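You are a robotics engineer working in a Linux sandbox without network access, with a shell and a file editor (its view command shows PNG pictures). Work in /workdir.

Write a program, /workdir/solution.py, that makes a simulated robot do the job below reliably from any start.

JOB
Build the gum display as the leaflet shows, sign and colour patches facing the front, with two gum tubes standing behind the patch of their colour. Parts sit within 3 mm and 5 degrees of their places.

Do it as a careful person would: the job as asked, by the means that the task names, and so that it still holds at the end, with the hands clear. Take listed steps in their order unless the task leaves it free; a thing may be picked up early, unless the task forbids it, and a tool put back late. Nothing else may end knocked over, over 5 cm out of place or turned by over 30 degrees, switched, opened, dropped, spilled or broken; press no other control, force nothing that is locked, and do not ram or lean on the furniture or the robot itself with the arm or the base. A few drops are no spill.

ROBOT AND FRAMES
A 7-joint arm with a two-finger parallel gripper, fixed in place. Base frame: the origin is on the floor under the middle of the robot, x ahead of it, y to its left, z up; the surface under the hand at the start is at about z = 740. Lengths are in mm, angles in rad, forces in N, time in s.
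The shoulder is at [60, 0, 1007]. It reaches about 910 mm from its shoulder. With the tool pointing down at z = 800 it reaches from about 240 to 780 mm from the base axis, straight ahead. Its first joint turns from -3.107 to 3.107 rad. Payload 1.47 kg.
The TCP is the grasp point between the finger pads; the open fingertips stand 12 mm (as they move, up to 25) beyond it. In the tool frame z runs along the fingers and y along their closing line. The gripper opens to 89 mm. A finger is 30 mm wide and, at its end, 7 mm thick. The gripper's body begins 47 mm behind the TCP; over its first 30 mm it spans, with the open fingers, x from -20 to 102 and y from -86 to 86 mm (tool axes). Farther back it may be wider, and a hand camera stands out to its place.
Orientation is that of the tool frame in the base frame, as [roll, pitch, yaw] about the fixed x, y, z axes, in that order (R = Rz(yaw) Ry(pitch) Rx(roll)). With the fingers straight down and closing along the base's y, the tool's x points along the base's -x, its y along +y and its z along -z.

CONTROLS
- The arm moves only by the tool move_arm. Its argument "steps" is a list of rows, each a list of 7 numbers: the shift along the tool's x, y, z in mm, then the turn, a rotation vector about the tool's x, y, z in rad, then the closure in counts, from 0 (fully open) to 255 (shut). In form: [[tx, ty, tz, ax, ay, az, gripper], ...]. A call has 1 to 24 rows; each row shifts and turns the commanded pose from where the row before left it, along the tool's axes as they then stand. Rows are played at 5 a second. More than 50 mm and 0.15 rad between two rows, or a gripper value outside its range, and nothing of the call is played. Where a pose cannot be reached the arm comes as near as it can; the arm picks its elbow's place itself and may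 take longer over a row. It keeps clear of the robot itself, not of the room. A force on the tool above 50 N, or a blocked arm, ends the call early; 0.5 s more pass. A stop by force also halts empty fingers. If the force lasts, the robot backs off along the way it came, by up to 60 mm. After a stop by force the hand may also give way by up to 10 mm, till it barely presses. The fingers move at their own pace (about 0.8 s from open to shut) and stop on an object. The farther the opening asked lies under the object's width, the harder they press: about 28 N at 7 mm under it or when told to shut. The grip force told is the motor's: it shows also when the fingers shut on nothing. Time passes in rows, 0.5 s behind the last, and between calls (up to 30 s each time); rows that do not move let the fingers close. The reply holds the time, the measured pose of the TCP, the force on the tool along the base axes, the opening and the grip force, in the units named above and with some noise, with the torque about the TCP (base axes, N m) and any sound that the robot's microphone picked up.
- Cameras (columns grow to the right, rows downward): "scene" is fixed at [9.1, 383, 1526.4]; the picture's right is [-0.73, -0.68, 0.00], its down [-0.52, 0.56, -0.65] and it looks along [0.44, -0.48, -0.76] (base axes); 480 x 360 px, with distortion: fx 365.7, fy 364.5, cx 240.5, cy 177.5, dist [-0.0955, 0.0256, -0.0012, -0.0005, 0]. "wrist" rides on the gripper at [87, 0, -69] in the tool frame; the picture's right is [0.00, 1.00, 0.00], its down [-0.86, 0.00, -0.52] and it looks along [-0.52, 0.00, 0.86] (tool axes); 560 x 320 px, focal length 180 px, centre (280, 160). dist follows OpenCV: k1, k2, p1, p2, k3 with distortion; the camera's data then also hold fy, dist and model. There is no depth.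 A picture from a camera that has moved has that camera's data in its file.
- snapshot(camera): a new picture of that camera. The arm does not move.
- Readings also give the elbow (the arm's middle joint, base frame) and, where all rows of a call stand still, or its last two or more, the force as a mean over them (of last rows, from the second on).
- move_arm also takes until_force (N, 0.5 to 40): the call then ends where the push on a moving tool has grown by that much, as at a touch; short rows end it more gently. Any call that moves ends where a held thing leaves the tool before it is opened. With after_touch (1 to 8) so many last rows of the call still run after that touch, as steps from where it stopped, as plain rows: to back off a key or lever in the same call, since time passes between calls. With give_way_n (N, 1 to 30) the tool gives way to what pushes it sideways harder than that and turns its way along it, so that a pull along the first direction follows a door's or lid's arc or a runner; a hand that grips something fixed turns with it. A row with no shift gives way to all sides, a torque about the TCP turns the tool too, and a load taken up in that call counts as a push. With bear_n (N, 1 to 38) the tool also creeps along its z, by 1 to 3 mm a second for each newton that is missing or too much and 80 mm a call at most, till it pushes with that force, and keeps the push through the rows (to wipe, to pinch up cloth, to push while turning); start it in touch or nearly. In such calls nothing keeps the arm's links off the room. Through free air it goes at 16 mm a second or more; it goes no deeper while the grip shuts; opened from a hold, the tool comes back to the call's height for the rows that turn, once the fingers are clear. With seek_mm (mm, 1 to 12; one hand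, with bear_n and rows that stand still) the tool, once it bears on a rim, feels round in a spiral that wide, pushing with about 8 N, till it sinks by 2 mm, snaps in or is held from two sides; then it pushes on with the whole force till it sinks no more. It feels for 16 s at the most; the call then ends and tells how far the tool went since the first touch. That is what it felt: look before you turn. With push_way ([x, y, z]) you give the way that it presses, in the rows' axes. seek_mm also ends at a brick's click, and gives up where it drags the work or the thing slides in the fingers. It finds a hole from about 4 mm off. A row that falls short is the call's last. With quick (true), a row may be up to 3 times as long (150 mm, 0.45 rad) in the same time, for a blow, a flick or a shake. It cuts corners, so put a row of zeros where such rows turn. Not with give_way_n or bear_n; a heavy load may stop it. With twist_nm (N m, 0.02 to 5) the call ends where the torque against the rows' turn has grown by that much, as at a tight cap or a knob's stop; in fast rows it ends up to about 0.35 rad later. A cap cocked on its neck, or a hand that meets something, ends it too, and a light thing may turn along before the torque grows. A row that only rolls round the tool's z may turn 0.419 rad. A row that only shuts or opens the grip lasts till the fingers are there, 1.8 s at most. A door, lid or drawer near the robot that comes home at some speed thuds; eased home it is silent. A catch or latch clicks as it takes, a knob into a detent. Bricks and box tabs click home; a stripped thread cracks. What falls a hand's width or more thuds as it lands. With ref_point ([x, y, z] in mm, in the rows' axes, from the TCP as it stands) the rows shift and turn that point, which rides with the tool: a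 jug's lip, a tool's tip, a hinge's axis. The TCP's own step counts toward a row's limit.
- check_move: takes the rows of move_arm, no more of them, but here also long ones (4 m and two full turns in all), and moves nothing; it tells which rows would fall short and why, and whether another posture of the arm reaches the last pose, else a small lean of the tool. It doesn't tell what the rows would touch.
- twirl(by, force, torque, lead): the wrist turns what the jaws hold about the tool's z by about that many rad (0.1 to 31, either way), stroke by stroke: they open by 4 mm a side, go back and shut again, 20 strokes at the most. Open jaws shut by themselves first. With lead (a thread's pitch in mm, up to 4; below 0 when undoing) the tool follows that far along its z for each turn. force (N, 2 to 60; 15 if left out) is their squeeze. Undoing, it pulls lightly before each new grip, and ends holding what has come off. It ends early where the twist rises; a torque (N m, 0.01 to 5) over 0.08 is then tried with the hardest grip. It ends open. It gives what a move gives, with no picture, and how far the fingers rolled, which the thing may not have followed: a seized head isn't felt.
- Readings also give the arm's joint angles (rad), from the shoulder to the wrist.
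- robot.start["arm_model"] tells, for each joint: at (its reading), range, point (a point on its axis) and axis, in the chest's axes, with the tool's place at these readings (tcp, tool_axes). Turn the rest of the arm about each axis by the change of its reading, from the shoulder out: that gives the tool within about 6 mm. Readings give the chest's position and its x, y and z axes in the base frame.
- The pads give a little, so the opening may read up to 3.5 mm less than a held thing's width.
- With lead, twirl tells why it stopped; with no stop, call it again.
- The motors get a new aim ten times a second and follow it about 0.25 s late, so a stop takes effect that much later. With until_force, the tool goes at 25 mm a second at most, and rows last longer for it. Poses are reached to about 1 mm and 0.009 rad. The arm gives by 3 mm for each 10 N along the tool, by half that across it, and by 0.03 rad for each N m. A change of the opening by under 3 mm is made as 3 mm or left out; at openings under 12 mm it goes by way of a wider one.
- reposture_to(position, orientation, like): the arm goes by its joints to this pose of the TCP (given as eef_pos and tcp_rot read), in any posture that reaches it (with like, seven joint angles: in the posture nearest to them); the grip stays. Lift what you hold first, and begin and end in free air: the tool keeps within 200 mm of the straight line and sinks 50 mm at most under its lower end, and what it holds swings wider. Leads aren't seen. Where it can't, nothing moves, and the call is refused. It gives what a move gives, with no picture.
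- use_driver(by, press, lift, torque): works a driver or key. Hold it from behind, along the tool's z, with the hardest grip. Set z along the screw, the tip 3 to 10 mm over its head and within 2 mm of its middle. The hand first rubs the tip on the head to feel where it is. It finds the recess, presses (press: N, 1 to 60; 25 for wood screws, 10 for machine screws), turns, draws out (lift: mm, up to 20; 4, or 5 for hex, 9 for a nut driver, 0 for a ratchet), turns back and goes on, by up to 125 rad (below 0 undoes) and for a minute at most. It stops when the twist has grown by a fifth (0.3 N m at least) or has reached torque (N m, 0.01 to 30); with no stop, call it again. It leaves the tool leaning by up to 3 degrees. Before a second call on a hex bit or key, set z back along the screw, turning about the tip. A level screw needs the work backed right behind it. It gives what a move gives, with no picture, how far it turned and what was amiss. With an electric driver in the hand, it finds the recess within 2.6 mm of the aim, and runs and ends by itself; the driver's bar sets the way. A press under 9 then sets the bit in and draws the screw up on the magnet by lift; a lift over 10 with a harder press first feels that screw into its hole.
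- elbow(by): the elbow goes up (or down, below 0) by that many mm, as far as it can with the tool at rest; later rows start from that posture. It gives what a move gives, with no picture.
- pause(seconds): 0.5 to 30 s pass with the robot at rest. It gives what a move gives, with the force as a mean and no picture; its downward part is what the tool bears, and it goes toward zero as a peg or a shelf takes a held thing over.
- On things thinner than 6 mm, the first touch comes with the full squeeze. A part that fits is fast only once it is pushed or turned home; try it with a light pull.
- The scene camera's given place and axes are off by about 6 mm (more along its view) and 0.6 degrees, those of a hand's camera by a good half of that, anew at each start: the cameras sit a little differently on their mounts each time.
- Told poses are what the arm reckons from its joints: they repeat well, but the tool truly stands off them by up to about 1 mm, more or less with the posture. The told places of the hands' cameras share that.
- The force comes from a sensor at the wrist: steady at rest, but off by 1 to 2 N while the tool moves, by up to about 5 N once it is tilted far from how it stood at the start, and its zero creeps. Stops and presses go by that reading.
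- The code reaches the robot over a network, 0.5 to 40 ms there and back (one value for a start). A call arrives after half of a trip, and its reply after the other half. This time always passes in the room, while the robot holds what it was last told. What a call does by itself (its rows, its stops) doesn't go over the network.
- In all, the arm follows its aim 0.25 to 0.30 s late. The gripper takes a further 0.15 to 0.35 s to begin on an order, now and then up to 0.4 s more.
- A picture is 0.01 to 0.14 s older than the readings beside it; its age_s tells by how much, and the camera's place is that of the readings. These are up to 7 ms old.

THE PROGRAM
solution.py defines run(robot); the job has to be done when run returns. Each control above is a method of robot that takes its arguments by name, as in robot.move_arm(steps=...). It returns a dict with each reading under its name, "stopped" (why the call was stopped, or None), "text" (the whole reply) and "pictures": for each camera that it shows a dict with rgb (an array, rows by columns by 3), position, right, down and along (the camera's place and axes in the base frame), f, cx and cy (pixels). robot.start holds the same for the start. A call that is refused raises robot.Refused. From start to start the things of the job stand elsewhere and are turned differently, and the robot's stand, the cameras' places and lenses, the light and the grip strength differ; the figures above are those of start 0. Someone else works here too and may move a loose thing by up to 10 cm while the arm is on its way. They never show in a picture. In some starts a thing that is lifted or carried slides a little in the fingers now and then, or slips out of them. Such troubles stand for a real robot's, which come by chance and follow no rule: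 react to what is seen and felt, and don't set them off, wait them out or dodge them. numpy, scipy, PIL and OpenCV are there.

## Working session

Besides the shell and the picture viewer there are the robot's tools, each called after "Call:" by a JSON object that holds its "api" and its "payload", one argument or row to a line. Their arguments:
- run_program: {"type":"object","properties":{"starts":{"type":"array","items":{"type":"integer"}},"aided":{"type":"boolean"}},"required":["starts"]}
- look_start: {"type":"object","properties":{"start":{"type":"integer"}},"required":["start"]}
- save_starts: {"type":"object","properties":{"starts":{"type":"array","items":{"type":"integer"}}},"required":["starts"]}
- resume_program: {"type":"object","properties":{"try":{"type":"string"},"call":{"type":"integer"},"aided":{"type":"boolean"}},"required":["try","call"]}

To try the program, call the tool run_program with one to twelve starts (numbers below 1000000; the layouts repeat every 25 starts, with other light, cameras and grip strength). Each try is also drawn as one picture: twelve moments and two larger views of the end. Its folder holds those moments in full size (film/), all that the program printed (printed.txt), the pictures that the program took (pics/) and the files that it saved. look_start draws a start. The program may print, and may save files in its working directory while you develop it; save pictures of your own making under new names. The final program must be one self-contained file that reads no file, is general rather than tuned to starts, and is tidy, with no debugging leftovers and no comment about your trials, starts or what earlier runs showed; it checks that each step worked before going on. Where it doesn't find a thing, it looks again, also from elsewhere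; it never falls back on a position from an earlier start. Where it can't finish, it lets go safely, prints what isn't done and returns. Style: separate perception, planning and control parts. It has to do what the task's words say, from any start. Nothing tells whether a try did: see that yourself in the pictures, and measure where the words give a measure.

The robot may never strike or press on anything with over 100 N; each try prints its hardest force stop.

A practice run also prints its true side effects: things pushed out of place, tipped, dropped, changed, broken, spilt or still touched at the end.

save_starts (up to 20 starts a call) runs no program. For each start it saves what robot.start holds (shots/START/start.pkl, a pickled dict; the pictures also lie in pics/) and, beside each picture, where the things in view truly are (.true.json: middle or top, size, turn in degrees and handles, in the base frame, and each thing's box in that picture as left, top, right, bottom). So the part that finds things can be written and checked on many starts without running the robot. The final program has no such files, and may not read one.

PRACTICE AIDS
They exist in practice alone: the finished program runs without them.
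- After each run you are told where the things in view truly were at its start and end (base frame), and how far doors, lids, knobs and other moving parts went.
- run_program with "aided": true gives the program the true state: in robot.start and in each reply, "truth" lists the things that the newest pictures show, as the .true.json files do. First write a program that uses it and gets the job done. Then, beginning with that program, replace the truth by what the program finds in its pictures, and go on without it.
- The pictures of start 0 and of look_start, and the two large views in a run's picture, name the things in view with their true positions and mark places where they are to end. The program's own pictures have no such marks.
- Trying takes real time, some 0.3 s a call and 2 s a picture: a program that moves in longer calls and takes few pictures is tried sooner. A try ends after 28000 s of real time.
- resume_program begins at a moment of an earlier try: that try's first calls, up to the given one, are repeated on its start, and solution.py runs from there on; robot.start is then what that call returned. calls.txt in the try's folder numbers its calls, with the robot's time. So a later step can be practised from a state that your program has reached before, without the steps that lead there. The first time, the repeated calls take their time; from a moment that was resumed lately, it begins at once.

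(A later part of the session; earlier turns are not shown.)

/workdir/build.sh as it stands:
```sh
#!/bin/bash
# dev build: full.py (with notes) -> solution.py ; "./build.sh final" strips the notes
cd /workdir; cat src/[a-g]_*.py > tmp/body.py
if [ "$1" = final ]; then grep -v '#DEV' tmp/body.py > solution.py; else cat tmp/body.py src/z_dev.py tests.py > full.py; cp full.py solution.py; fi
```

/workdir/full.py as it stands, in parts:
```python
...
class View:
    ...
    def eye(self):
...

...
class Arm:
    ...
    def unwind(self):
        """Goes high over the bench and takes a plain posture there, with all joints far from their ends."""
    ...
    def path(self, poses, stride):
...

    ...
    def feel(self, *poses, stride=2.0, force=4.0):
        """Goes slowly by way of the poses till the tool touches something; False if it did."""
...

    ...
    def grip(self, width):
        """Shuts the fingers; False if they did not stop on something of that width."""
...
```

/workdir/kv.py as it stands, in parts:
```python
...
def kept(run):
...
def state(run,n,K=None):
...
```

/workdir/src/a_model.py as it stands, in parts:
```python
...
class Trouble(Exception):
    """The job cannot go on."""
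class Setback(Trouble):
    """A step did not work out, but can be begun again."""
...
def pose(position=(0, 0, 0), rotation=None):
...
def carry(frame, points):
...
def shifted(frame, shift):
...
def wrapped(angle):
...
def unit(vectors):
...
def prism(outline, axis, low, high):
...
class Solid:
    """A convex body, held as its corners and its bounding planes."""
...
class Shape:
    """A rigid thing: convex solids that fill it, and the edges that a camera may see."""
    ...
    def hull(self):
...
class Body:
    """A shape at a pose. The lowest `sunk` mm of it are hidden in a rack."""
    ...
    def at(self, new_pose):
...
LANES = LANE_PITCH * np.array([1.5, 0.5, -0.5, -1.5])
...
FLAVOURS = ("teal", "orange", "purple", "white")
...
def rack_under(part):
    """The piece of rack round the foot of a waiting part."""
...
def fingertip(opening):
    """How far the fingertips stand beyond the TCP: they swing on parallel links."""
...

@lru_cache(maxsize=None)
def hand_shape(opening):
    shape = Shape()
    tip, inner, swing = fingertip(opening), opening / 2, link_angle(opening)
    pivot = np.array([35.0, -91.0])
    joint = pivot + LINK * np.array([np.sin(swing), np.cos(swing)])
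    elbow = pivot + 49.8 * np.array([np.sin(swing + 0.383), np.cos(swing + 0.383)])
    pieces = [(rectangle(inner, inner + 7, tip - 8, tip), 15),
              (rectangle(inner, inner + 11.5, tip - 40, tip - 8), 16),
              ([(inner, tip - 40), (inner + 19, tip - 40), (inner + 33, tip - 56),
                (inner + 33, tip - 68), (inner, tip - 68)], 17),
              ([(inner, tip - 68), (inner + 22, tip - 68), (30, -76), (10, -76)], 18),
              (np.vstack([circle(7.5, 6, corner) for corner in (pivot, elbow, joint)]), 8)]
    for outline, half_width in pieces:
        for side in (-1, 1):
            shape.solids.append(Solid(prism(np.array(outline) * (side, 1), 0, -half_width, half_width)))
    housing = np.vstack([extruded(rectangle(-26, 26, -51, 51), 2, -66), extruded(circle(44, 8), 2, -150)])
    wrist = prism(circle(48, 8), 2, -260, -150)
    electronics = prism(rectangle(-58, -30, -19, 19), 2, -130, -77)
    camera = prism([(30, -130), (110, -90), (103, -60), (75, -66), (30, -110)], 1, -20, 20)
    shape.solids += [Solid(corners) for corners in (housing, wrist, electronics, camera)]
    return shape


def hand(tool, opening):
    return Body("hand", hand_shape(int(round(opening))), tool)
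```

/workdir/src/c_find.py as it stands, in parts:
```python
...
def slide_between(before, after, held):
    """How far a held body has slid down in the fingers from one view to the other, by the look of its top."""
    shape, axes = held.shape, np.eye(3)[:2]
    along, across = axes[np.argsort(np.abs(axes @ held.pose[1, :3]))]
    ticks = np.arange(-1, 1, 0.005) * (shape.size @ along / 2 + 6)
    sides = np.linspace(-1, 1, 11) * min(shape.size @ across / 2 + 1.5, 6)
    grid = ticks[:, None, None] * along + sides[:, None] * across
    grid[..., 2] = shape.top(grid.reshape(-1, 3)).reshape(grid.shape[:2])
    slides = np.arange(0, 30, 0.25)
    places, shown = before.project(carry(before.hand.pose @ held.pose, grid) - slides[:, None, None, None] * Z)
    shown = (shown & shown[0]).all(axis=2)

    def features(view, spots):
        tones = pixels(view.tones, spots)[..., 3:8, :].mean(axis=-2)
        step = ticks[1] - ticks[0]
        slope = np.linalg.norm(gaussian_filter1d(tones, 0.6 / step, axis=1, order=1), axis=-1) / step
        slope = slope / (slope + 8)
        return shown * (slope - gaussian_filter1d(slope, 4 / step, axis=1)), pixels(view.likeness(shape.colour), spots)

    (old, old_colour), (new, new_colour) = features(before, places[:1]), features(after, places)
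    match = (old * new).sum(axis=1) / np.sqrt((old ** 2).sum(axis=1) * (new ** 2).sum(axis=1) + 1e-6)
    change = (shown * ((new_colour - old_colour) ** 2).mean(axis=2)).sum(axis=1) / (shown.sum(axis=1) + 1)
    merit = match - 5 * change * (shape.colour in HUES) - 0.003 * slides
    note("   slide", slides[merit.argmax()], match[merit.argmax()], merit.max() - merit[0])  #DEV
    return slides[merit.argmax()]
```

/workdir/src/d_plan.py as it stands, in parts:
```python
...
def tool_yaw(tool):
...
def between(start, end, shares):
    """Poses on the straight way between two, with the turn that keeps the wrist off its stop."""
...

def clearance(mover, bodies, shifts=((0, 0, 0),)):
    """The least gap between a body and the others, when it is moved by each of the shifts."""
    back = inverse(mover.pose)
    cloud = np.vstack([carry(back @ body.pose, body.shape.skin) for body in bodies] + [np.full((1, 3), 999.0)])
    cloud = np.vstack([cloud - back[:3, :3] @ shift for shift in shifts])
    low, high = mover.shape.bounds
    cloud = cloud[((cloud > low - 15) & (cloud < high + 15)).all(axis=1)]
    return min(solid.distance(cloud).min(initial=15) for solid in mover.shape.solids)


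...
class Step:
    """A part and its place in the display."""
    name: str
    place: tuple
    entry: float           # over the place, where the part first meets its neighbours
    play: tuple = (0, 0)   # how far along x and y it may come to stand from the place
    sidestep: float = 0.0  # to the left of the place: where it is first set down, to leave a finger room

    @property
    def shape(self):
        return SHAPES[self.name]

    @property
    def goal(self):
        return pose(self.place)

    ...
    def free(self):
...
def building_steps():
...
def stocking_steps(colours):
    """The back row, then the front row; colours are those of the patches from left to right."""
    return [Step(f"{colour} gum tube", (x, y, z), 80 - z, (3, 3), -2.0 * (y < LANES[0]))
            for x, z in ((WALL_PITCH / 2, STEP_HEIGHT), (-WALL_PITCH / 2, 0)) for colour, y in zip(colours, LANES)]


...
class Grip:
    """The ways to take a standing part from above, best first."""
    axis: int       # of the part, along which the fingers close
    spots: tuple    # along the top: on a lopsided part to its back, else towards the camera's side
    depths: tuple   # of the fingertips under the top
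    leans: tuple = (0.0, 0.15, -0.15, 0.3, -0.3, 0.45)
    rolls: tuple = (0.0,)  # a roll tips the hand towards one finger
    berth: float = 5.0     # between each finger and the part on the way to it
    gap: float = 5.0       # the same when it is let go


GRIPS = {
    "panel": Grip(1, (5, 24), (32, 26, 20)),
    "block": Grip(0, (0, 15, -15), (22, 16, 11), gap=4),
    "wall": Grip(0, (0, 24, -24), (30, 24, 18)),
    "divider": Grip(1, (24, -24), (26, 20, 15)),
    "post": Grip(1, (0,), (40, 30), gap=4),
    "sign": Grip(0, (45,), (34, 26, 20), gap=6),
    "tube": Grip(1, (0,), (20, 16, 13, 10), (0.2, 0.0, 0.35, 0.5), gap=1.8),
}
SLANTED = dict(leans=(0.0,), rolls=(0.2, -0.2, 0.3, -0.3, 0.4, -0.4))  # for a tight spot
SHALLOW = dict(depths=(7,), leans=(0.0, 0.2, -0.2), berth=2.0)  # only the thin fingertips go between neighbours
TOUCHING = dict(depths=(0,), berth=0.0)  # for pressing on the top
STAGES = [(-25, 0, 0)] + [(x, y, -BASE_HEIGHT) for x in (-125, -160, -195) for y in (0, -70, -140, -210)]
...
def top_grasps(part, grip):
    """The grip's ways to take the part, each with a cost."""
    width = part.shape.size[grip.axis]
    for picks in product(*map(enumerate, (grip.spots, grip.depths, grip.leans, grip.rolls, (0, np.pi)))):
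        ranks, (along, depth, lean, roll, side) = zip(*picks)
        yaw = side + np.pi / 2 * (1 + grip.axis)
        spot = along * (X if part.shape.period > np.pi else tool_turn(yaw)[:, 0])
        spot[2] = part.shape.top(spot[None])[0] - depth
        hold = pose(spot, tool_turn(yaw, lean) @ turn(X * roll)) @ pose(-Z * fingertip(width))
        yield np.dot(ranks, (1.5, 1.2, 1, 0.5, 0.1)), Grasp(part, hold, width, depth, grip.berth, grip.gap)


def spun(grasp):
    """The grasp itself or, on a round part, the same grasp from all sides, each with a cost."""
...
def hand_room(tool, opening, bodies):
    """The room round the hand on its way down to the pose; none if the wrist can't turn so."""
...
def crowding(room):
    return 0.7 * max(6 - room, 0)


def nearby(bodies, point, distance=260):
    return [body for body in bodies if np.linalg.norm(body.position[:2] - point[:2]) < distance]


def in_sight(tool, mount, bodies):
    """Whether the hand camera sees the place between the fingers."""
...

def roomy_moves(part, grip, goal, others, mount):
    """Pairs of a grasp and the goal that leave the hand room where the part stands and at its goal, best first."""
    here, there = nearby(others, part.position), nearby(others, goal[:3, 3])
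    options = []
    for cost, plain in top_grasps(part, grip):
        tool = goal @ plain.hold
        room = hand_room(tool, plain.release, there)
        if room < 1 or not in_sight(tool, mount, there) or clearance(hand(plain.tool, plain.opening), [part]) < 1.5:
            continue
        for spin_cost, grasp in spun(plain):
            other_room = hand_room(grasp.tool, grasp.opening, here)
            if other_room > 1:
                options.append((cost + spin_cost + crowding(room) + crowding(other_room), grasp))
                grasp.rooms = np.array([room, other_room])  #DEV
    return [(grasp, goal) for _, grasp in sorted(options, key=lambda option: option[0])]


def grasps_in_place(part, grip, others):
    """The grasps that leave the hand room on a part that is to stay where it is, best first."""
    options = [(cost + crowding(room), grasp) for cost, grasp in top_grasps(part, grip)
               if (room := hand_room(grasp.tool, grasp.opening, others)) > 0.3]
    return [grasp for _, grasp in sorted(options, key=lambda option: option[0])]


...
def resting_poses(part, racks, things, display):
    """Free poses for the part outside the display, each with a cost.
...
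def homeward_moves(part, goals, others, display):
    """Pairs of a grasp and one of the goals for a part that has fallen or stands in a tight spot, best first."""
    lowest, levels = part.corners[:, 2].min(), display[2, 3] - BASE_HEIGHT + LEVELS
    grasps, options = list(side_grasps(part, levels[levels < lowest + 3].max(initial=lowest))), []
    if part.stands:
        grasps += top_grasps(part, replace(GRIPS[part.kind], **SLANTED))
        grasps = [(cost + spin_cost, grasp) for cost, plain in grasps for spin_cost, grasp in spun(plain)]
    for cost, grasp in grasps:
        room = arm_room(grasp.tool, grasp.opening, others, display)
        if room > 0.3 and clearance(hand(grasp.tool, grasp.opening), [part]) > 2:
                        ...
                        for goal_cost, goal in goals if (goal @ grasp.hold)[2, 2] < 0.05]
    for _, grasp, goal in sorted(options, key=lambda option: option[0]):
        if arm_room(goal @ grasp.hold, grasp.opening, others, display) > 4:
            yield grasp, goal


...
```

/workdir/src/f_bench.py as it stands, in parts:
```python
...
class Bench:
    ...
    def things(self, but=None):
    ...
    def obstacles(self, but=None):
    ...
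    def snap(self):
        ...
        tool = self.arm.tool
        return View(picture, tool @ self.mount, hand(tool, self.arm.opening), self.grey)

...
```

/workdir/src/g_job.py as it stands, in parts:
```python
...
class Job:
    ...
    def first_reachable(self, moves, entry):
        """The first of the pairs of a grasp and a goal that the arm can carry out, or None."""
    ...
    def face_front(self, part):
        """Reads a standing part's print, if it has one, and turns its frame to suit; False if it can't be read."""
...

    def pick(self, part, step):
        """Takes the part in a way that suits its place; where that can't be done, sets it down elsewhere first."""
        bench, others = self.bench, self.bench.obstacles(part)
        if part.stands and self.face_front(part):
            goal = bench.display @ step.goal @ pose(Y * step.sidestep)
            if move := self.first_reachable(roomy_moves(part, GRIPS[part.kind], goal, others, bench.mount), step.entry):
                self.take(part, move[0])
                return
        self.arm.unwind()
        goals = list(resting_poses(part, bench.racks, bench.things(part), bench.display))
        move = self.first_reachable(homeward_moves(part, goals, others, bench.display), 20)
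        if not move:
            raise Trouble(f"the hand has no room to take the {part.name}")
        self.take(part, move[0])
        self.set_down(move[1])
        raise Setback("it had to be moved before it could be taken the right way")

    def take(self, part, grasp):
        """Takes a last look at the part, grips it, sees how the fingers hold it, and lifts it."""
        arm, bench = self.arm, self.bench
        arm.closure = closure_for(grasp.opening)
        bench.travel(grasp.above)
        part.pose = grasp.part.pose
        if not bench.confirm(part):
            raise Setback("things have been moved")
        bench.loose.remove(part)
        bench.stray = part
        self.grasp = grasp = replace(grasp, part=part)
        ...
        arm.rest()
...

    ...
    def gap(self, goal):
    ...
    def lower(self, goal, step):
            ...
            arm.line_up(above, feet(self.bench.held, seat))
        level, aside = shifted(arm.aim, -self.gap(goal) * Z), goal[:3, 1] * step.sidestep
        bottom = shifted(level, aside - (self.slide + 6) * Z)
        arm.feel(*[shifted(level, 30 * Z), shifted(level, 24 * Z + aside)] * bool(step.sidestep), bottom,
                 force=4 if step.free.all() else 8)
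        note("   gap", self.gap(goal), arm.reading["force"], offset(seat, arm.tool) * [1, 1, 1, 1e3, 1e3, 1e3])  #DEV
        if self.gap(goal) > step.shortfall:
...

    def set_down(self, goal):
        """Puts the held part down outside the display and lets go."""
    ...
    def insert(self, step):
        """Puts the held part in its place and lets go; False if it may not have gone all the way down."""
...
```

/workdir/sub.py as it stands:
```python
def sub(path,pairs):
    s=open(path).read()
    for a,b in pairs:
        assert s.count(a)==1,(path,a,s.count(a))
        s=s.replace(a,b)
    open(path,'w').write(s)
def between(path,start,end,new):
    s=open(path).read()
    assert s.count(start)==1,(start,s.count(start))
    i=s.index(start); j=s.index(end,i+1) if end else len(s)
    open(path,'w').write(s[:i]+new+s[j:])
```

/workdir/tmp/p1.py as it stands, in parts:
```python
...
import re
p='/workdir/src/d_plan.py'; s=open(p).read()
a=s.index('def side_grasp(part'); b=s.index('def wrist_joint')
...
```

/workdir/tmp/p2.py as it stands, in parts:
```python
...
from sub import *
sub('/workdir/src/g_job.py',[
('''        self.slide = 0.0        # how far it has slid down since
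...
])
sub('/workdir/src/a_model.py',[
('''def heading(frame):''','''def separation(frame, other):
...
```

View /workdir/tmp/a.png

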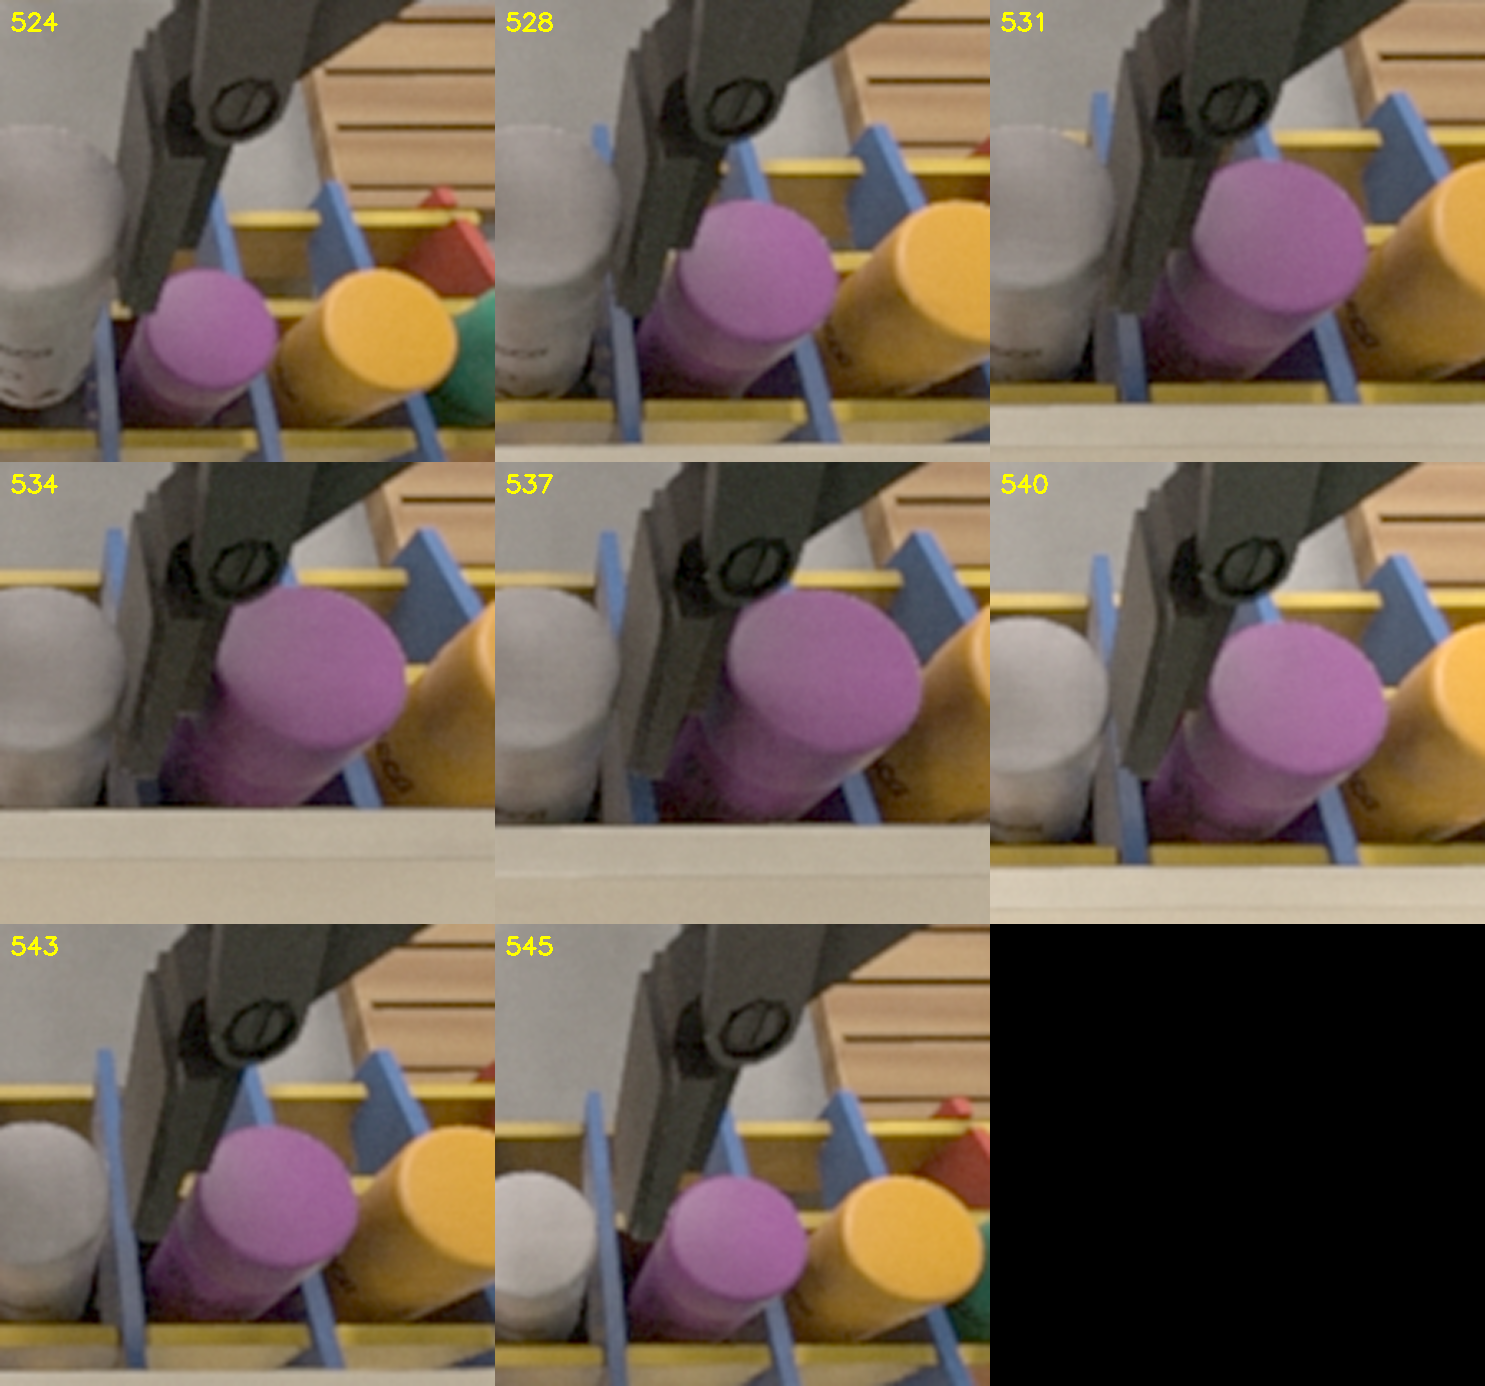

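```bash
cd /workdir; export OMP_NUM_THREADS=1 OPENBLAS_NUM_THREADS=1; cat > tmp/p3.py <<'E'
import sys; sys.path.insert(0,'/workdir')
from sub import *
sub('/workdir/src/a_model.py',[
('''@lru_cache(maxsize=None)
def hand_shape(opening):
    shape = Shape()
''','''@lru_cache(maxsize=None)
def hand_shape(opening, wedged):
    """The hand as it shows or, for keeping clear of things, with each stepped finger filled out to a wedge."""
    shape = Shape()
'''),
('''    for outline, half_width in pieces:
        for side in (-1, 1):
            shape.solids.append(Solid(prism(np.array(outline) * (side, 1), 0, -half_width, half_width)))
''','''    pieces = [prism(outline, 0, -half_width, half_width) for outline, half_width in pieces]
    if wedged:
        pieces[:3] = [np.vstack(pieces[:3])]
    shape.solids += [Solid(corners * (1, side, 1)) for corners in pieces for side in (-1, 1)]
'''),
('''def hand(tool, opening):
    return Body("hand", hand_shape(int(round(opening))), tool)''','''def hand(tool, opening, wedged=True):
    return Body("hand", hand_shape(int(round(opening)), wedged), tool)'''),
])
sub('/workdir/src/f_bench.py',[('hand(tool, self.arm.opening), self.grey)','hand(tool, self.arm.opening, wedged=False), self.grey)')])
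sub('/workdir/src/d_plan.py',[
('''    sidestep: float = 0.0  # to the left of the place: where it is first set down, to leave a finger room
''',''),
('80 - z, (3, 3), -2.0 * (y < LANES[0]))','80 - z, (3, 3))'),
('''    rolls: tuple = (0.0,)  # a roll tips the hand towards one finger
''','''    rolls: tuple = (0.0,)  # a roll tips the hand towards one finger
    spins: tuple = (0.0,)  # about a round part, to put the fingers in the corners between its neighbours
'''),
('''    "tube": Grip(1, (0,), (20, 16, 13, 10), (0.2, 0.0, 0.35, 0.5), gap=1.8),''',
 '''    "tube": Grip(1, (-3, 0, 3), (20, 16, 13, 10, 7), (0.2, 0.35, 0.0), spins=(0.75, 0.6, 0.0, -0.75), gap=2.5),'''),
('''SHALLOW = dict(depths=(7,), leans=(0.0, 0.2, -0.2), berth=2.0)  # only the thin fingertips go between neighbours
''','''SHALLOW = dict(spots=(0,), depths=(7, 5), leans=(0.0, 0.2), berth=2.0, gap=1.8)  # for between neighbours
'''),
('''grip.leans, grip.rolls, (0, np.pi)))):
        ranks, (along, depth, lean, roll, side) = zip(*picks)
        yaw = side + np.pi / 2 * (1 + grip.axis)
''','''grip.leans, grip.rolls, grip.spins, (0, np.pi)))):
        ranks, (along, depth, lean, roll, spin, side) = zip(*picks)
        yaw = spin + side + np.pi / 2 * (1 + grip.axis)
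'''),
('(1.5, 1.2, 1, 0.5, 0.1))','(1.5, 1.2, 1, 0.5, 0.3, 0.1))'),
])
between('/workdir/src/d_plan.py','def roomy_moves(','def grasps_in_place','''def roomy_moves(part, grip, goal, others, mount):
    """Pairs of a grasp and the goal that leave the hand room where the part stands and at its goal, best first."""
    here, there = nearby(others, part.position), nearby(others, goal[:3, 3])
    fitting, options = [], []
    for cost, grasp in top_grasps(part, grip):
        tool = goal @ grasp.hold
        room = hand_room(tool, grasp.release, there)
        if room > 1 and in_sight(tool, mount, there) and clearance(hand(grasp.tool, grasp.opening), [part]) > 1.5:
            fitting.append((cost + crowding(room), grasp))
            grasp.rooms = room  #DEV
    for cost, plain in cheapest_first(fitting)[:None if part.shape.period else 25]:
        for spin_cost, grasp in spun(plain):
            if (room := hand_room(grasp.tool, grasp.opening, here)) > 1:
                options.append((cost + spin_cost + crowding(room), grasp))
                grasp.rooms = np.array([np.ravel(plain.rooms)[0], room])  #DEV
    return [(grasp, goal) for _, grasp in cheapest_first(options)]


''')
sub('/workdir/src/d_plan.py',[
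('''    return [grasp for _, grasp in sorted(options, key=lambda option: option[0])]''','''    return [grasp for _, grasp in cheapest_first(options)]'''),
('''in sorted(options, key=lambda option: option[0]):
        if arm_room''','''in cheapest_first(options):
        if arm_room'''),
('''def nearby(''','''def cheapest_first(options):
    return sorted(options, key=lambda option: option[0])


def nearby('''),
('''replace(GRIPS[part.kind], **SLANTED))''','''replace(GRIPS[part.kind], **SLANTED))'''),
('''SLANTED = dict(leans=(0.0,), rolls''','''SLANTED = dict(leans=(0.0,), spins=(0.0,), rolls'''),
])
sub('/workdir/src/c_find.py',[
('''    shape, axes = held.shape, np.eye(3)[:2]
    along, across = axes[np.argsort(np.abs(axes @ held.pose[1, :3]))]
    ticks = np.arange(-1, 1, 0.005) * (shape.size @ along / 2 + 6)
    sides = np.linspace(-1, 1, 11) * min(shape.size @ across / 2 + 1.5, 6)
''','''    shape, across = held.shape, unit(held.pose[1, :3] * (1, 1, 0))
    if shape.period:
        across = across.round()
    along = np.cross(Z, across)
    ticks = np.arange(-1, 1, 0.005) * ((shape.hull.corners @ along).max() + 6)
    sides = np.linspace(-1, 1, 11) * min((shape.hull.corners @ across).max() + 1.5, 6)
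'''),
])
sub('/workdir/src/g_job.py',[
('''        level, aside = shifted(arm.aim, -self.gap(goal) * Z), goal[:3, 1] * step.sidestep
        bottom = shifted(level, aside - (self.slide + 6) * Z)
        arm.feel(*[shifted(level, 30 * Z), shifted(level, 24 * Z + aside)] * bool(step.sidestep), bottom,
                 force=4 if step.free.all() else 8)
''','''        bottom = shifted(arm.aim, -(self.gap(goal) + self.slide + 6) * Z)
        arm.feel(bottom, force=4 if step.free.all() else 8)
''')])
between('/workdir/src/g_job.py','    def pick(self','    def take(self','''    def pick(self, part, step):
        """Takes the part in a way that suits its place; where that can't be done, moves it or a neighbour first."""
        bench = self.bench
        if part.stands and self.face_front(part):
            moves = roomy_moves(part, GRIPS[part.kind], bench.display @ step.goal, bench.obstacles(part), bench.mount)
            if move := self.first_reachable(moves, step.entry):
                self.take(part, move[0])
                return
        self.arm.unwind()
        neighbours = [body for body in nearby(bench.loose, part.centre, 160) if body is not part]
        neighbours.sort(key=lambda body: clearance(part, [body], reach=160))
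        if self.move_aside(part, []) or any(self.move_aside(body, [part]) for body in neighbours):
            raise Setback("things had to be moved before it could be taken the right way")
        raise Trouble(f"the hand has no room to take the {part.name}")

    def move_aside(self, part, shunned):
        """Sets the part down at a free place, upright if it can, and well away from the shunned bodies."""
        bench = self.bench
        goals = [(cost, goal) for cost, goal in resting_poses(part, bench.racks, bench.things(part), bench.display)
                 if all(clearance(body, [part.at(goal)], reach=70) > 60 for body in shunned)]
        move = self.first_reachable(homeward_moves(part, goals, bench.obstacles(part), bench.display), 20)
        if move:
            self.take(part, move[0])
            self.set_down(move[1])
        return bool(move)

''')
sub('/workdir/src/d_plan.py',[
('''def clearance(mover, bodies, shifts=((0, 0, 0),)):
    """The least gap between a body and the others, when it is moved by each of the shifts."""''','''def clearance(mover, bodies, shifts=((0, 0, 0),), reach=15):
    """The least gap, up to the reach, between a body and the others, when it is moved by each of the shifts."""'''),
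('(cloud > low - 15) & (cloud < high + 15)','(cloud > low - reach) & (cloud < high + reach)'),
('.min(initial=15)','.min(initial=reach)'),
])
E
python tmp/p3.py; sed -i 's/hand(k\[.tool.\],k\[.opening.\])/hand(k["tool"],k["opening"],False)/' kv.py; ./build.sh; cat > t_pl.py <<'E'
from kv import *
import sys
def plan(r):
    K=kept(r); n=next(n for n in sorted(K) if len(K[n]['loose'])>=20); v,b,loose,k=state(r,n,K)
    racks=[rack_under(x) for x in loose if x.sunk>2]; D=k['display']; built=b[:1]; o=[]
    for s in building_steps()+stocking_steps(FLAVOURS):
        part=min([x for x in loose if x.name==s.name],key=lambda x:np.linalg.norm(x.position-carry(D,s.place))); loose.remove(part)
        t=time.time(); M=roomy_moves(part,GRIPS[part.kind],D@s.goal,built+loose+racks,k['mount'])
        if M:
            g=M[0][0]; o.append('%s n%d d%d lean%.2f spin%.2f x%.0f %s %.1fs'%(s.name,len(M),g.depth,np.arccos(-g.hold[2,2]),wrapped(tool_yaw(g.hold)-np.pi),-(g.hold[:3,3]+g.hold[:3,2]*fingertip(g.width))[:2]@unit(-g.hold[:2,0]),g.rooms.round(1),time.time()-t))
        else: o.append(s.name+' NONE')
        built.append(s.body.at(D@s.goal))
    print(r); print('\n'.join(o))
    return built,D
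for r in sys.argv[1:]: built,D=plan(r)
for body in built[12:]:
    for style in (SHALLOW if body.kind=='tube' else {},TOUCHING):
        G=grasps_in_place(body,replace(GRIPS[body.kind],**style),[x for x in built if x is not body])
        print(body.name,len(G),G and (G[0].depth,round(float(wrapped(tool_yaw(G[0].hold)-np.pi)),2),round(hand_room(G[0].tool,G[0].opening,[x for x in built if x is not body]),1)),end='; ')
    print()
E
python t_pl.py runs/028_start3
```

```text
runs/028_start3
side panel n36 d32 lean0.00 spin0.00 x5 [15. 15.] 0.3s
side panel n36 d32 lean0.00 spin0.00 x5 [15. 15.] 0.3s
step block n25 d11 lean0.00 spin-1.57 x0 [15.  6.] 1.3s
tall wall n108 d30 lean0.00 spin-1.57 x0 [15.   9.9] 0.8s
medium wall n94 d24 lean0.00 spin-1.57 x0 [11.6  6.3] 1.2s
low wall n104 d30 lean0.00 spin-1.57 x0 [7.7 4.5] 1.3s
lane divider n2 d15 lean0.00 spin0.00 x-24 [5.2 3.3] 0.6s
lane divider n12 d20 lean0.00 spin0.00 x24 [5.  8.1] 0.5s
lane divider n12 d20 lean0.00 spin0.00 x24 [5. 8.] 0.4s
sign post n6 d30 lean0.00 spin0.00 x0 [ 7.1 15. ] 0.1s
sign post n6 d30 lean0.00 spin0.00 x0 [ 7.1 15. ] 0.1s
header sign n36 d34 lean0.00 spin-1.57 x45 [ 7.9 15. ] 0.3s
teal gum tube n225 d20 lean0.20 spin0.75 x-3 [ 8.1 13.8] 3.5s
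orange gum tube n223 d20 lean0.20 spin0.75 x-3 [ 4.1 15. ] 2.8s
purple gum tube n225 d20 lean0.20 spin0.75 x-3 [4.1 9.9] 2.8s
white gum tube n225 d20 lean0.20 spin0.75 x-3 [ 4.1 15. ] 3.2s
teal gum tube n225 d10 lean0.20 spin0.00 x-3 [ 5.7 11.6] 3.2s
orange gum tube n126 d7 lean0.20 spin0.75 x-3 [4.  9.2] 3.2s
purple gum tube n126 d7 lean0.20 spin0.75 x-3 [ 4. 15.] 3.3s
white gum tube n171 d10 lean0.20 spin0.75 x-3 [ 3.4 15. ] 3.4s
header sign 36 (34, -1.57, np.float64(7.9)); header sign 12 (0, -1.57, np.float64(15.0)); 
teal gum tube 8 (5, 0.75, np.float64(0.5)); teal gum tube 38 (0, -0.75, np.float64(6.3)); 
orange gum tube 5 (5, 0.75, np.float64(0.5)); orange gum tube 36 (0, 0.0, np.float64(5.3)); 
purple gum tube 5 (5, 0.75, np.float64(0.5)); purple gum tube 36 (0, 0.0, np.float64(5.3)); 
white gum tube 9 (7, 0.75, np.float64(1.5)); white gum tube 41 (0, 0.75, np.float64(6.4)); 
teal gum tube 7 (5, 0.75, np.float64(0.5)); teal gum tube 32 (0, -0.75, np.float64(6.3)); 
orange gum tube 4 (5, 0.75, np.float64(0.5)); orange gum tube 29 (0, 0.0, np.float64(5.3)); 
purple gum tube 4 (5, 0.75, np.float64(0.5)); purple gum tube 29 (0, 0.0, np.float64(5.3)); 
white gum tube 8 (7, 0.75, np.float64(1.5)); white gum tube 34 (0, 0.75, np.float64(6.4)); 
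```

```bash
cd /workdir; export OMP_NUM_THREADS=1 OPENBLAS_NUM_THREADS=1; cat > tmp/p4.py <<'E'
import sys; sys.path.insert(0,'/workdir')
from sub import *
sub('/workdir/src/d_plan.py',[
('''    berth: float = 5.0     # between each finger and the part on the way to it
    gap: float = 5.0       # the same when it is let go''','''    berth: float = 4.0     # between each finger and the part on the way to it
    gap: float = 4.0       # the same when it is let go'''),
('(22, 16, 11), gap=4)','(22, 16, 11), berth=3.5)'),
('(40, 30), gap=4)','(40, 30), gap=3)'),
('(34, 26, 20), gap=6)','(34, 26, 20), berth=5, gap=5)'),
('return 0.7 * max(6 - room, 0)','return max(4 - room, 0)'),
('(20, 16, 13, 10, 7), (0.2, 0.35, 0.0), spins=(0.75, 0.6, 0.0, -0.75), gap=2.5)','(20, 16, 13, 11, 9, 7), (0.2, 0.35, 0.0), spins=(0.75, 0.55, 0.0, -0.75), gap=2)'),
('SHALLOW = dict(spots=(0,), depths=(7, 5), leans=(0.0, 0.2), berth=2.0, gap=1.8)','SHALLOW = dict(spots=(0,), depths=(7, 5), leans=(0.0,), spins=(np.pi / 4, -np.pi / 4, 0.0), berth=2.0)'),
])
E
python tmp/p4.py; ./build.sh; python t_pl.py runs/028_start3; python t_pl.py runs/028_start16 runs/028_start23 | grep -v "^[a-z]* gum tube [0-9]\|tube n"
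```

```text
runs/028_start3
side panel n36 d32 lean0.00 spin0.00 x5 [15. 15.] 0.3s
side panel n36 d32 lean0.00 spin0.00 x5 [15. 15.] 0.4s
step block n32 d11 lean0.00 spin-1.57 x0 [15.   6.4] 1.4s
tall wall n108 d30 lean0.00 spin-1.57 x0 [15.  10.8] 0.8s
medium wall n102 d30 lean0.00 spin-1.57 x0 [5.7 4.7] 1.3s
low wall n102 d30 lean0.00 spin-1.57 x0 [8.6 4. ] 1.3s
lane divider n2 d15 lean0.00 spin0.00 x-24 [5.2 3.4] 0.5s
lane divider n12 d20 lean0.00 spin0.00 x24 [5.  8.2] 0.5s
lane divider n12 d20 lean0.00 spin0.00 x24 [5.  8.5] 0.4s
sign post n6 d30 lean0.00 spin0.00 x0 [ 7. 15.] 0.1s
sign post n6 d30 lean0.00 spin0.00 x0 [ 7. 15.] 0.1s
header sign n36 d34 lean0.00 spin-1.57 x45 [ 7.9 15. ] 0.2s
teal gum tube n225 d20 lean0.20 spin0.75 x-3 [ 8.1 14.6] 3.8s
orange gum tube n224 d20 lean0.20 spin0.75 x-3 [ 4.1 15. ] 3.3s
purple gum tube n225 d20 lean0.20 spin0.75 x-3 [ 4.1 10. ] 3.8s
white gum tube n225 d20 lean0.20 spin0.75 x-3 [ 4.1 15. ] 4.0s
teal gum tube n225 d11 lean0.20 spin0.00 x-3 [ 4.7 11.6] 3.9s
orange gum tube n162 d7 lean0.20 spin0.75 x-3 [4.2 9.4] 4.0s
purple gum tube n162 d7 lean0.20 spin0.75 x-3 [ 4.2 15. ] 4.1s
white gum tube n225 d9 lean0.20 spin0.75 x-3 [ 4.2 15. ] 4.2s
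header sign 36 (34, -1.57, np.float64(7.9)); header sign 12 (0, -1.57, np.float64(15.0)); 
teal gum tube 7 (7, -0.79, np.float64(1.0)); teal gum tube 35 (0, 0.0, np.float64(5.3)); 
orange gum tube 5 (5, 0.79, np.float64(1.0)); orange gum tube 34 (0, 0.0, np.float64(5.3)); 
purple gum tube 4 (5, 0.79, np.float64(1.0)); purple gum tube 34 (0, 0.0, np.float64(5.3)); 
white gum tube 6 (7, 0.79, np.float64(1.0)); white gum tube 41 (0, 0.75, np.float64(6.4)); 
teal gum tube 8 (7, 0.79, np.float64(0.4)); teal gum tube 28 (0, 0.0, np.float64(5.3)); 
orange gum tube 8 (7, 0.79, np.float64(0.4)); orange gum tube 26 (0, 0.0, np.float64(5.3)); 
purple gum tube 6 (7, 0.79, np.float64(0.4)); purple gum tube 26 (0, 0.0, np.float64(5.3)); 
white gum tube 6 (7, 0.79, np.float64(0.4)); white gum tube 33 (0, 0.75, np.float64(6.4)); 
runs/028_start16
side panel n36 d32 lean0.00 spin0.00 x5 [15. 15.] 0.3s
side panel n36 d32 lean0.00 spin0.00 x5 [15. 15.] 0.3s
step block NONE
tall wall n108 d30 lean0.00 spin-1.57 x0 [15.  10.7] 0.8s
medium wall n102 d30 lean0.00 spin-1.57 x0 [5.7 4.6] 1.3s
low wall n102 d30 lean0.00 spin-1.57 x0 [8.6 4. ] 1.3s
lane divider n2 d15 lean0.00 spin0.00 x-24 [5.2 3.1] 0.5s
lane divider n12 d20 lean0.00 spin0.00 x24 [5.  8.5] 0.5s
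lane divider n12 d20 lean0.00 spin0.00 x24 [5.  8.4] 0.4s
sign post n6 d30 lean0.00 spin0.00 x0 [ 7. 15.] 0.1s
sign post n6 d30 lean0.00 spin0.00 x0 [ 7. 15.] 0.1s
header sign n36 d34 lean0.00 spin-1.57 x45 [ 7.9 15. ] 0.3s
runs/028_start23
side panel n36 d32 lean0.00 spin0.00 x5 [15. 15.] 0.2s
side panel n36 d32 lean0.00 spin0.00 x5 [15. 15.] 0.3s
step block n6 d11 lean0.00 spin-1.57 x0 [15.   2.7] 1.1s
tall wall n108 d30 lean0.00 spin-1.57 x0 [15.  10.9] 0.8s
medium wall n102 d30 lean0.00 spin-1.57 x0 [5.7 4.3] 1.1s
low wall n102 d30 lean0.00 spin-1.57 x0 [8.6 4. ] 1.1s
lane divider n2 d15 lean0.00 spin0.00 x-24 [5.2 2.9] 0.5s
lane divider n12 d20 lean0.00 spin0.00 x24 [5.  8.3] 0.4s
lane divider n12 d20 lean0.00 spin0.00 x24 [5.  8.5] 0.3s
sign post n6 d30 lean0.00 spin0.00 x0 [ 7. 15.] 0.1s
sign post n6 d30 lean0.00 spin0.00 x0 [ 7. 15.] 0.1s
header sign n36 d34 lean0.00 spin-1.57 x45 [ 7.9 15. ] 0.3s
header sign 36 (34, -1.57, np.float64(7.9)); header sign 12 (0, -1.57, np.float64(15.0)); 
```

```bash
cd /workdir; export OMP_NUM_THREADS=1 OPENBLAS_NUM_THREADS=1; cat > tmp/p5.py <<'E'
import sys; sys.path.insert(0,'/workdir')
from sub import *
sub('/workdir/src/d_plan.py',[
('return max(4 - room, 0)','return max(4.5 - room, 0) ** 2 / 5'),
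('Grip(1, (-3, 0, 3), (20, 16, 13, 11, 9, 7), (0.2, 0.35, 0.0), spins=(0.75, 0.55, 0.0, -0.75), gap=2)','Grip(1, (-5, 0, 5), (20, 16, 13, 11, 9, 7), (0.2, 0.35, 0.0), spins=(0.75, 0.6, 0.45, 0.0, -0.75), gap=2)'),
])
E
python tmp/p5.py; ./build.sh; python t_pl.py runs/028_start3 | head -21
```

```text
runs/028_start3
side panel n36 d32 lean0.00 spin0.00 x5 [15. 15.] 0.3s
side panel n36 d32 lean0.00 spin0.00 x5 [15. 15.] 0.3s
step block n32 d16 lean0.00 spin-1.57 x0 [12.9  2.5] 1.4s
tall wall n108 d30 lean0.00 spin-1.57 x0 [15.  10.8] 0.8s
medium wall n102 d30 lean0.00 spin-1.57 x0 [5.7 4.7] 1.2s
low wall n102 d30 lean0.00 spin-1.57 x0 [8.6 4. ] 1.2s
lane divider n2 d15 lean0.00 spin0.00 x-24 [5.2 3.4] 0.5s
lane divider n12 d26 lean0.00 spin0.00 x24 [4.8 2.5] 0.4s
lane divider n12 d26 lean0.00 spin0.00 x24 [4.8 2.5] 0.4s
sign post n6 d30 lean0.00 spin0.00 x0 [ 7. 15.] 0.1s
sign post n6 d30 lean0.00 spin0.00 x0 [ 7. 15.] 0.1s
header sign n36 d34 lean0.00 spin-1.57 x45 [ 7.9 15. ] 0.3s
teal gum tube n225 d20 lean0.20 spin0.75 x-5 [ 9.7 14.8] 4.0s
orange gum tube n221 d20 lean0.20 spin0.75 x-5 [ 5.9 15. ] 3.5s
purple gum tube n225 d20 lean0.20 spin0.75 x-5 [5.9 8. ] 4.4s
white gum tube n225 d20 lean0.20 spin0.75 x-5 [ 5.9 15. ] 4.9s
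teal gum tube n225 d13 lean0.20 spin0.00 x-5 [ 3.1 10.9] 4.5s
orange gum tube n225 d11 lean0.20 spin0.60 x-5 [1.9 7.9] 4.9s
purple gum tube n225 d11 lean0.20 spin0.60 x-5 [ 1.9 15. ] 5.7s
white gum tube n225 d11 lean0.20 spin0.75 x-5 [ 3. 15.] 5.9s
```

Call:
{"api": "run_program", "payload": {
  "starts": [3,19,7,18],
  "aided": true
}}

```text
start 3: the program ran to its end; ended at 1379 s after 858 calls; force stops 0; side effects: none; picture: runs/030_start3/film.png
truly, at the start (base frame, mm): side panel middle [482.0, -285.0, 802.0], turned -90.0 degrees; side panel middle [482.0, -399.0, 802.0], turned -90.0 degrees; step block middle [462.0, 134.0, 763.0], turned -90.0 degrees; low wall middle [280.0, 107.0, 776.0], turned -90.0 degrees; medium wall middle [356.0, 107.0, 785.0], turned -90.0 degrees; tall wall middle [318.0, 107.0, 790.0], turned -90.0 degrees; lane divider middle [482.0, -247.0, 777.0], turned -90.0 degrees; lane divider middle [482.0, -323.0, 777.0], turned -90.0 degrees; lane divider middle [482.0, -361.0, 777.0], turned -90.0 degrees; sign post middle [540.0, 175.0, 820.0], turned -90.0 degrees; sign post middle [540.0, 95.0, 820.0], turned -90.0 degrees; header sign middle [394.0, 107.0, 789.0], turned -90.0 degrees; teal gum tube middle [377.0, -246.0, 787.0], turned -55.0 degrees; teal gum tube middle [290.0, -316.0, 787.0], turned -106.0 degrees; orange gum tube middle [358.0, -384.0, 787.0], turned -21.0 degrees; orange gum tube middle [290.0, -180.0, 787.0], turned -140.0 degrees
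truly, at the end (base frame, mm): side panel middle [495.0, -186.0, 806.0], turned -90.0 degrees; side panel middle [496.0, 4.0, 806.0], turned -90.0 degrees; step block middle [519.0, -91.0, 785.0], turned -90.0 degrees; low wall middle [447.0, -91.0, 794.0], turned -90.0 degrees; medium wall middle [495.0, -92.0, 803.0], turned -90.0 degrees; tall wall middle [543.0, -92.0, 808.0], turned -90.0 degrees; lane divider middle [495.0, -44.0, 825.0], turned -91.0 degrees; lane divider middle [495.0, -92.0, 825.0], turned -91.0 degrees; lane divider middle [494.0, -139.0, 825.0], turned -91.0 degrees; sign post middle [572.0, -17.0, 824.0], turned -91.0 degrees; sign post middle [571.0, -167.0, 824.0], turned -91.0 degrees; header sign middle [572.0, -92.0, 898.0], turned -90.0 degrees; teal gum tube middle [519.0, -20.0, 837.0], turned 20.0 degrees; teal gum tube middle [470.0, -20.0, 809.0], turned -59.0 degrees; orange gum tube middle [471.0, -68.0, 809.0], turned 60.0 degrees; orange gum tube middle [519.0, -67.0, 837.0], turned -66.0 degrees
side panel: it does not sit in its place
side panel: things had to be moved before it could be taken the right way
side panel: it does not sit in its place
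side panel: things had to be moved before it could be taken the right way

start 19: the program ran to its end; ended at 1302 s after 917 calls; force stops 0; side effects: none; picture: runs/030_start19/film.png
truly, at the start (base frame, mm): side panel middle [719.0, 175.0, 802.0], turned -45.0 degrees; side panel middle [800.0, 94.0, 802.0], turned -45.0 degrees; step block middle [409.0, 457.0, 763.0], turned -45.0 degrees; low wall middle [299.0, 309.0, 776.0], turned -45.0 degrees; medium wall middle [353.0, 363.0, 785.0], turned -45.0 degrees; tall wall middle [326.0, 336.0, 790.0], turned -45.0 degrees; lane divider middle [692.0, 202.0, 777.0], turned -45.0 degrees; lane divider middle [746.0, 148.0, 777.0], turned -45.0 degrees; lane divider middle [773.0, 121.0, 777.0], turned -45.0 degrees; sign post middle [435.0, 541.0, 820.0], turned -45.0 degrees; sign post middle [491.0, 484.0, 820.0], turned -45.0 degrees; header sign middle [380.0, 390.0, 789.0], turned -45.0 degrees; teal gum tube middle [605.0, 113.0, 787.0], turned -10.0 degrees; teal gum tube middle [605.0, 17.0, 787.0], turned -61.0 degrees; orange gum tube middle [708.0, 36.0, 787.0], turned 34.0 degrees; orange gum tube middle [509.0, 113.0, 787.0], turned -95.0 degrees
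truly, at the end (base frame, mm): side panel middle [661.0, 251.0, 806.0], turned -45.0 degrees; side panel middle [527.0, 385.0, 806.0], turned -45.0 degrees; step block middle [611.0, 336.0, 785.0], turned -45.0 degrees; low wall middle [560.0, 284.0, 794.0], turned -45.0 degrees; medium wall middle [594.0, 318.0, 803.0], turned -45.0 degrees; tall wall middle [628.0, 352.0, 808.0], turned -45.0 degrees; lane divider middle [560.0, 351.0, 825.0], turned -45.0 degrees; lane divider middle [594.0, 318.0, 825.0], turned -45.0 degrees; lane divider middle [627.0, 284.0, 825.0], turned -45.0 degrees; sign post middle [595.0, 425.0, 824.0], turned -45.0 degrees; sign post middle [701.0, 319.0, 824.0], turned -45.0 degrees; header sign middle [648.0, 372.0, 898.0], turned -45.0 degrees; teal gum tube middle [561.0, 385.0, 837.0], turned 67.0 degrees; teal gum tube middle [527.0, 351.0, 809.0], turned -18.0 degrees; orange gum tube middle [560.0, 317.0, 809.0], turned 110.0 degrees; orange gum tube middle [594.0, 351.0, 837.0], turned -19.0 degrees
lane divider: the arm was stopped on its way
lane divider: the arm was stopped on its way
lane divider: the fingers did not close on it
lane divider: the arm was stopped on its way
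lane divider: the arm was stopped on its way
lane divider: the fingers did not close on it
lane divider: things had to be moved before it could be taken the right way

start 7: the program ran to its end; ended at 1036 s after 655 calls; force stops 0; side effects: none; picture: runs/030_start7/film.png
truly, at the start (base frame, mm): side panel middle [648.0, 175.0, 802.0], turned -45.0 degrees; side panel middle [729.0, 94.0, 802.0], turned -45.0 degrees; step block middle [338.0, 457.0, 763.0], turned -45.0 degrees; low wall middle [228.0, 309.0, 776.0], turned -45.0 degrees; medium wall middle [282.0, 363.0, 785.0], turned -45.0 degrees; tall wall middle [255.0, 336.0, 790.0], turned -45.0 degrees; lane divider middle [622.0, 202.0, 777.0], turned -45.0 degrees; lane divider middle [675.0, 148.0, 777.0], turned -45.0 degrees; lane divider middle [702.0, 121.0, 777.0], turned -45.0 degrees; sign post middle [364.0, 541.0, 820.0], turned -45.0 degrees; sign post middle [421.0, 484.0, 820.0], turned -45.0 degrees; header sign middle [309.0, 390.0, 789.0], turned -45.0 degrees; teal gum tube middle [535.0, 113.0, 787.0], turned -10.0 degrees; teal gum tube middle [535.0, 17.0, 787.0], turned -61.0 degrees; orange gum tube middle [631.0, 17.0, 787.0], turned 24.0 degrees; orange gum tube middle [436.0, 102.0, 787.0], turned -1.0 degrees
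truly, at the end (base frame, mm): side panel middle [590.0, 251.0, 806.0], turned -45.0 degrees; side panel middle [456.0, 385.0, 806.0], turned -45.0 degrees; step block middle [540.0, 336.0, 785.0], turned -45.0 degrees; low wall middle [489.0, 285.0, 794.0], turned -45.0 degrees; medium wall middle [523.0, 318.0, 803.0], turned -45.0 degrees; tall wall middle [557.0, 352.0, 808.0], turned -45.0 degrees; lane divider middle [489.0, 352.0, 825.0], turned -45.0 degrees; lane divider middle [523.0, 318.0, 825.0], turned -46.0 degrees; lane divider middle [557.0, 285.0, 825.0], turned -45.0 degrees; sign post middle [524.0, 425.0, 824.0], turned -45.0 degrees; sign post middle [630.0, 319.0, 824.0], turned -46.0 degrees; header sign middle [577.0, 372.0, 898.0], turned -45.0 degrees; teal gum tube middle [490.0, 385.0, 837.0], turned 66.0 degrees; teal gum tube middle [456.0, 352.0, 809.0], turned -18.0 degrees; orange gum tube middle [490.0, 318.0, 809.0], turned 102.0 degrees; orange gum tube middle [523.0, 351.0, 837.0], turned 73.0 degrees

start 18: the program ran to its end; ended at 1144 s after 742 calls; force stops 0; side effects: none; picture: runs/030_start18/film.png
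truly, at the start (base frame, mm): side panel middle [578.0, 245.0, 802.0], turned -45.0 degrees; side panel middle [658.0, 165.0, 802.0], turned -45.0 degrees; step block middle [267.0, 528.0, 763.0], turned -45.0 degrees; low wall middle [158.0, 380.0, 776.0], turned -45.0 degrees; medium wall middle [211.0, 433.0, 785.0], turned -45.0 degrees; tall wall middle [184.0, 407.0, 790.0], turned -45.0 degrees; lane divider middle [551.0, 272.0, 777.0], turned -45.0 degrees; lane divider middle [605.0, 219.0, 777.0], turned -45.0 degrees; lane divider middle [631.0, 192.0, 777.0], turned -45.0 degrees; sign post middle [293.0, 612.0, 820.0], turned -45.0 degrees; sign post middle [350.0, 555.0, 820.0], turned -45.0 degrees; header sign middle [238.0, 460.0, 789.0], turned -45.0 degrees; teal gum tube middle [464.0, 184.0, 787.0], turned -10.0 degrees; teal gum tube middle [454.0, 76.0, 787.0], turned -119.0 degrees; orange gum tube middle [560.0, 88.0, 787.0], turned 24.0 degrees; orange gum tube middle [368.0, 184.0, 787.0], turned -95.0 degrees
truly, at the end (base frame, mm): side panel middle [520.0, 322.0, 806.0], turned -45.0 degrees; side panel middle [386.0, 456.0, 806.0], turned -45.0 degrees; step block middle [469.0, 406.0, 785.0], turned -45.0 degrees; low wall middle [419.0, 355.0, 794.0], turned -45.0 degrees; medium wall middle [453.0, 389.0, 803.0], turned -45.0 degrees; tall wall middle [487.0, 422.0, 808.0], turned -45.0 degrees; lane divider middle [419.0, 422.0, 825.0], turned -45.0 degrees; lane divider middle [453.0, 389.0, 825.0], turned -45.0 degrees; lane divider middle [486.0, 355.0, 825.0], turned -45.0 degrees; sign post middle [453.0, 496.0, 824.0], turned -45.0 degrees; sign post middle [559.0, 390.0, 824.0], turned -45.0 degrees; header sign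 middle [507.0, 443.0, 898.0], turned -45.0 degrees; teal gum tube middle [420.0, 457.0, 837.0], turned 60.0 degrees; teal gum tube middle [385.0, 423.0, 809.0], turned -83.0 degrees; orange gum tube middle [419.0, 389.0, 809.0], turned 94.0 degrees; orange gum tube middle [452.0, 423.0, 837.0], turned -33.0 degrees
lane divider: it slipped out of the fingers
sign post: it slipped out of the fingers
sign post: things had to be moved before it could be taken the right way
```

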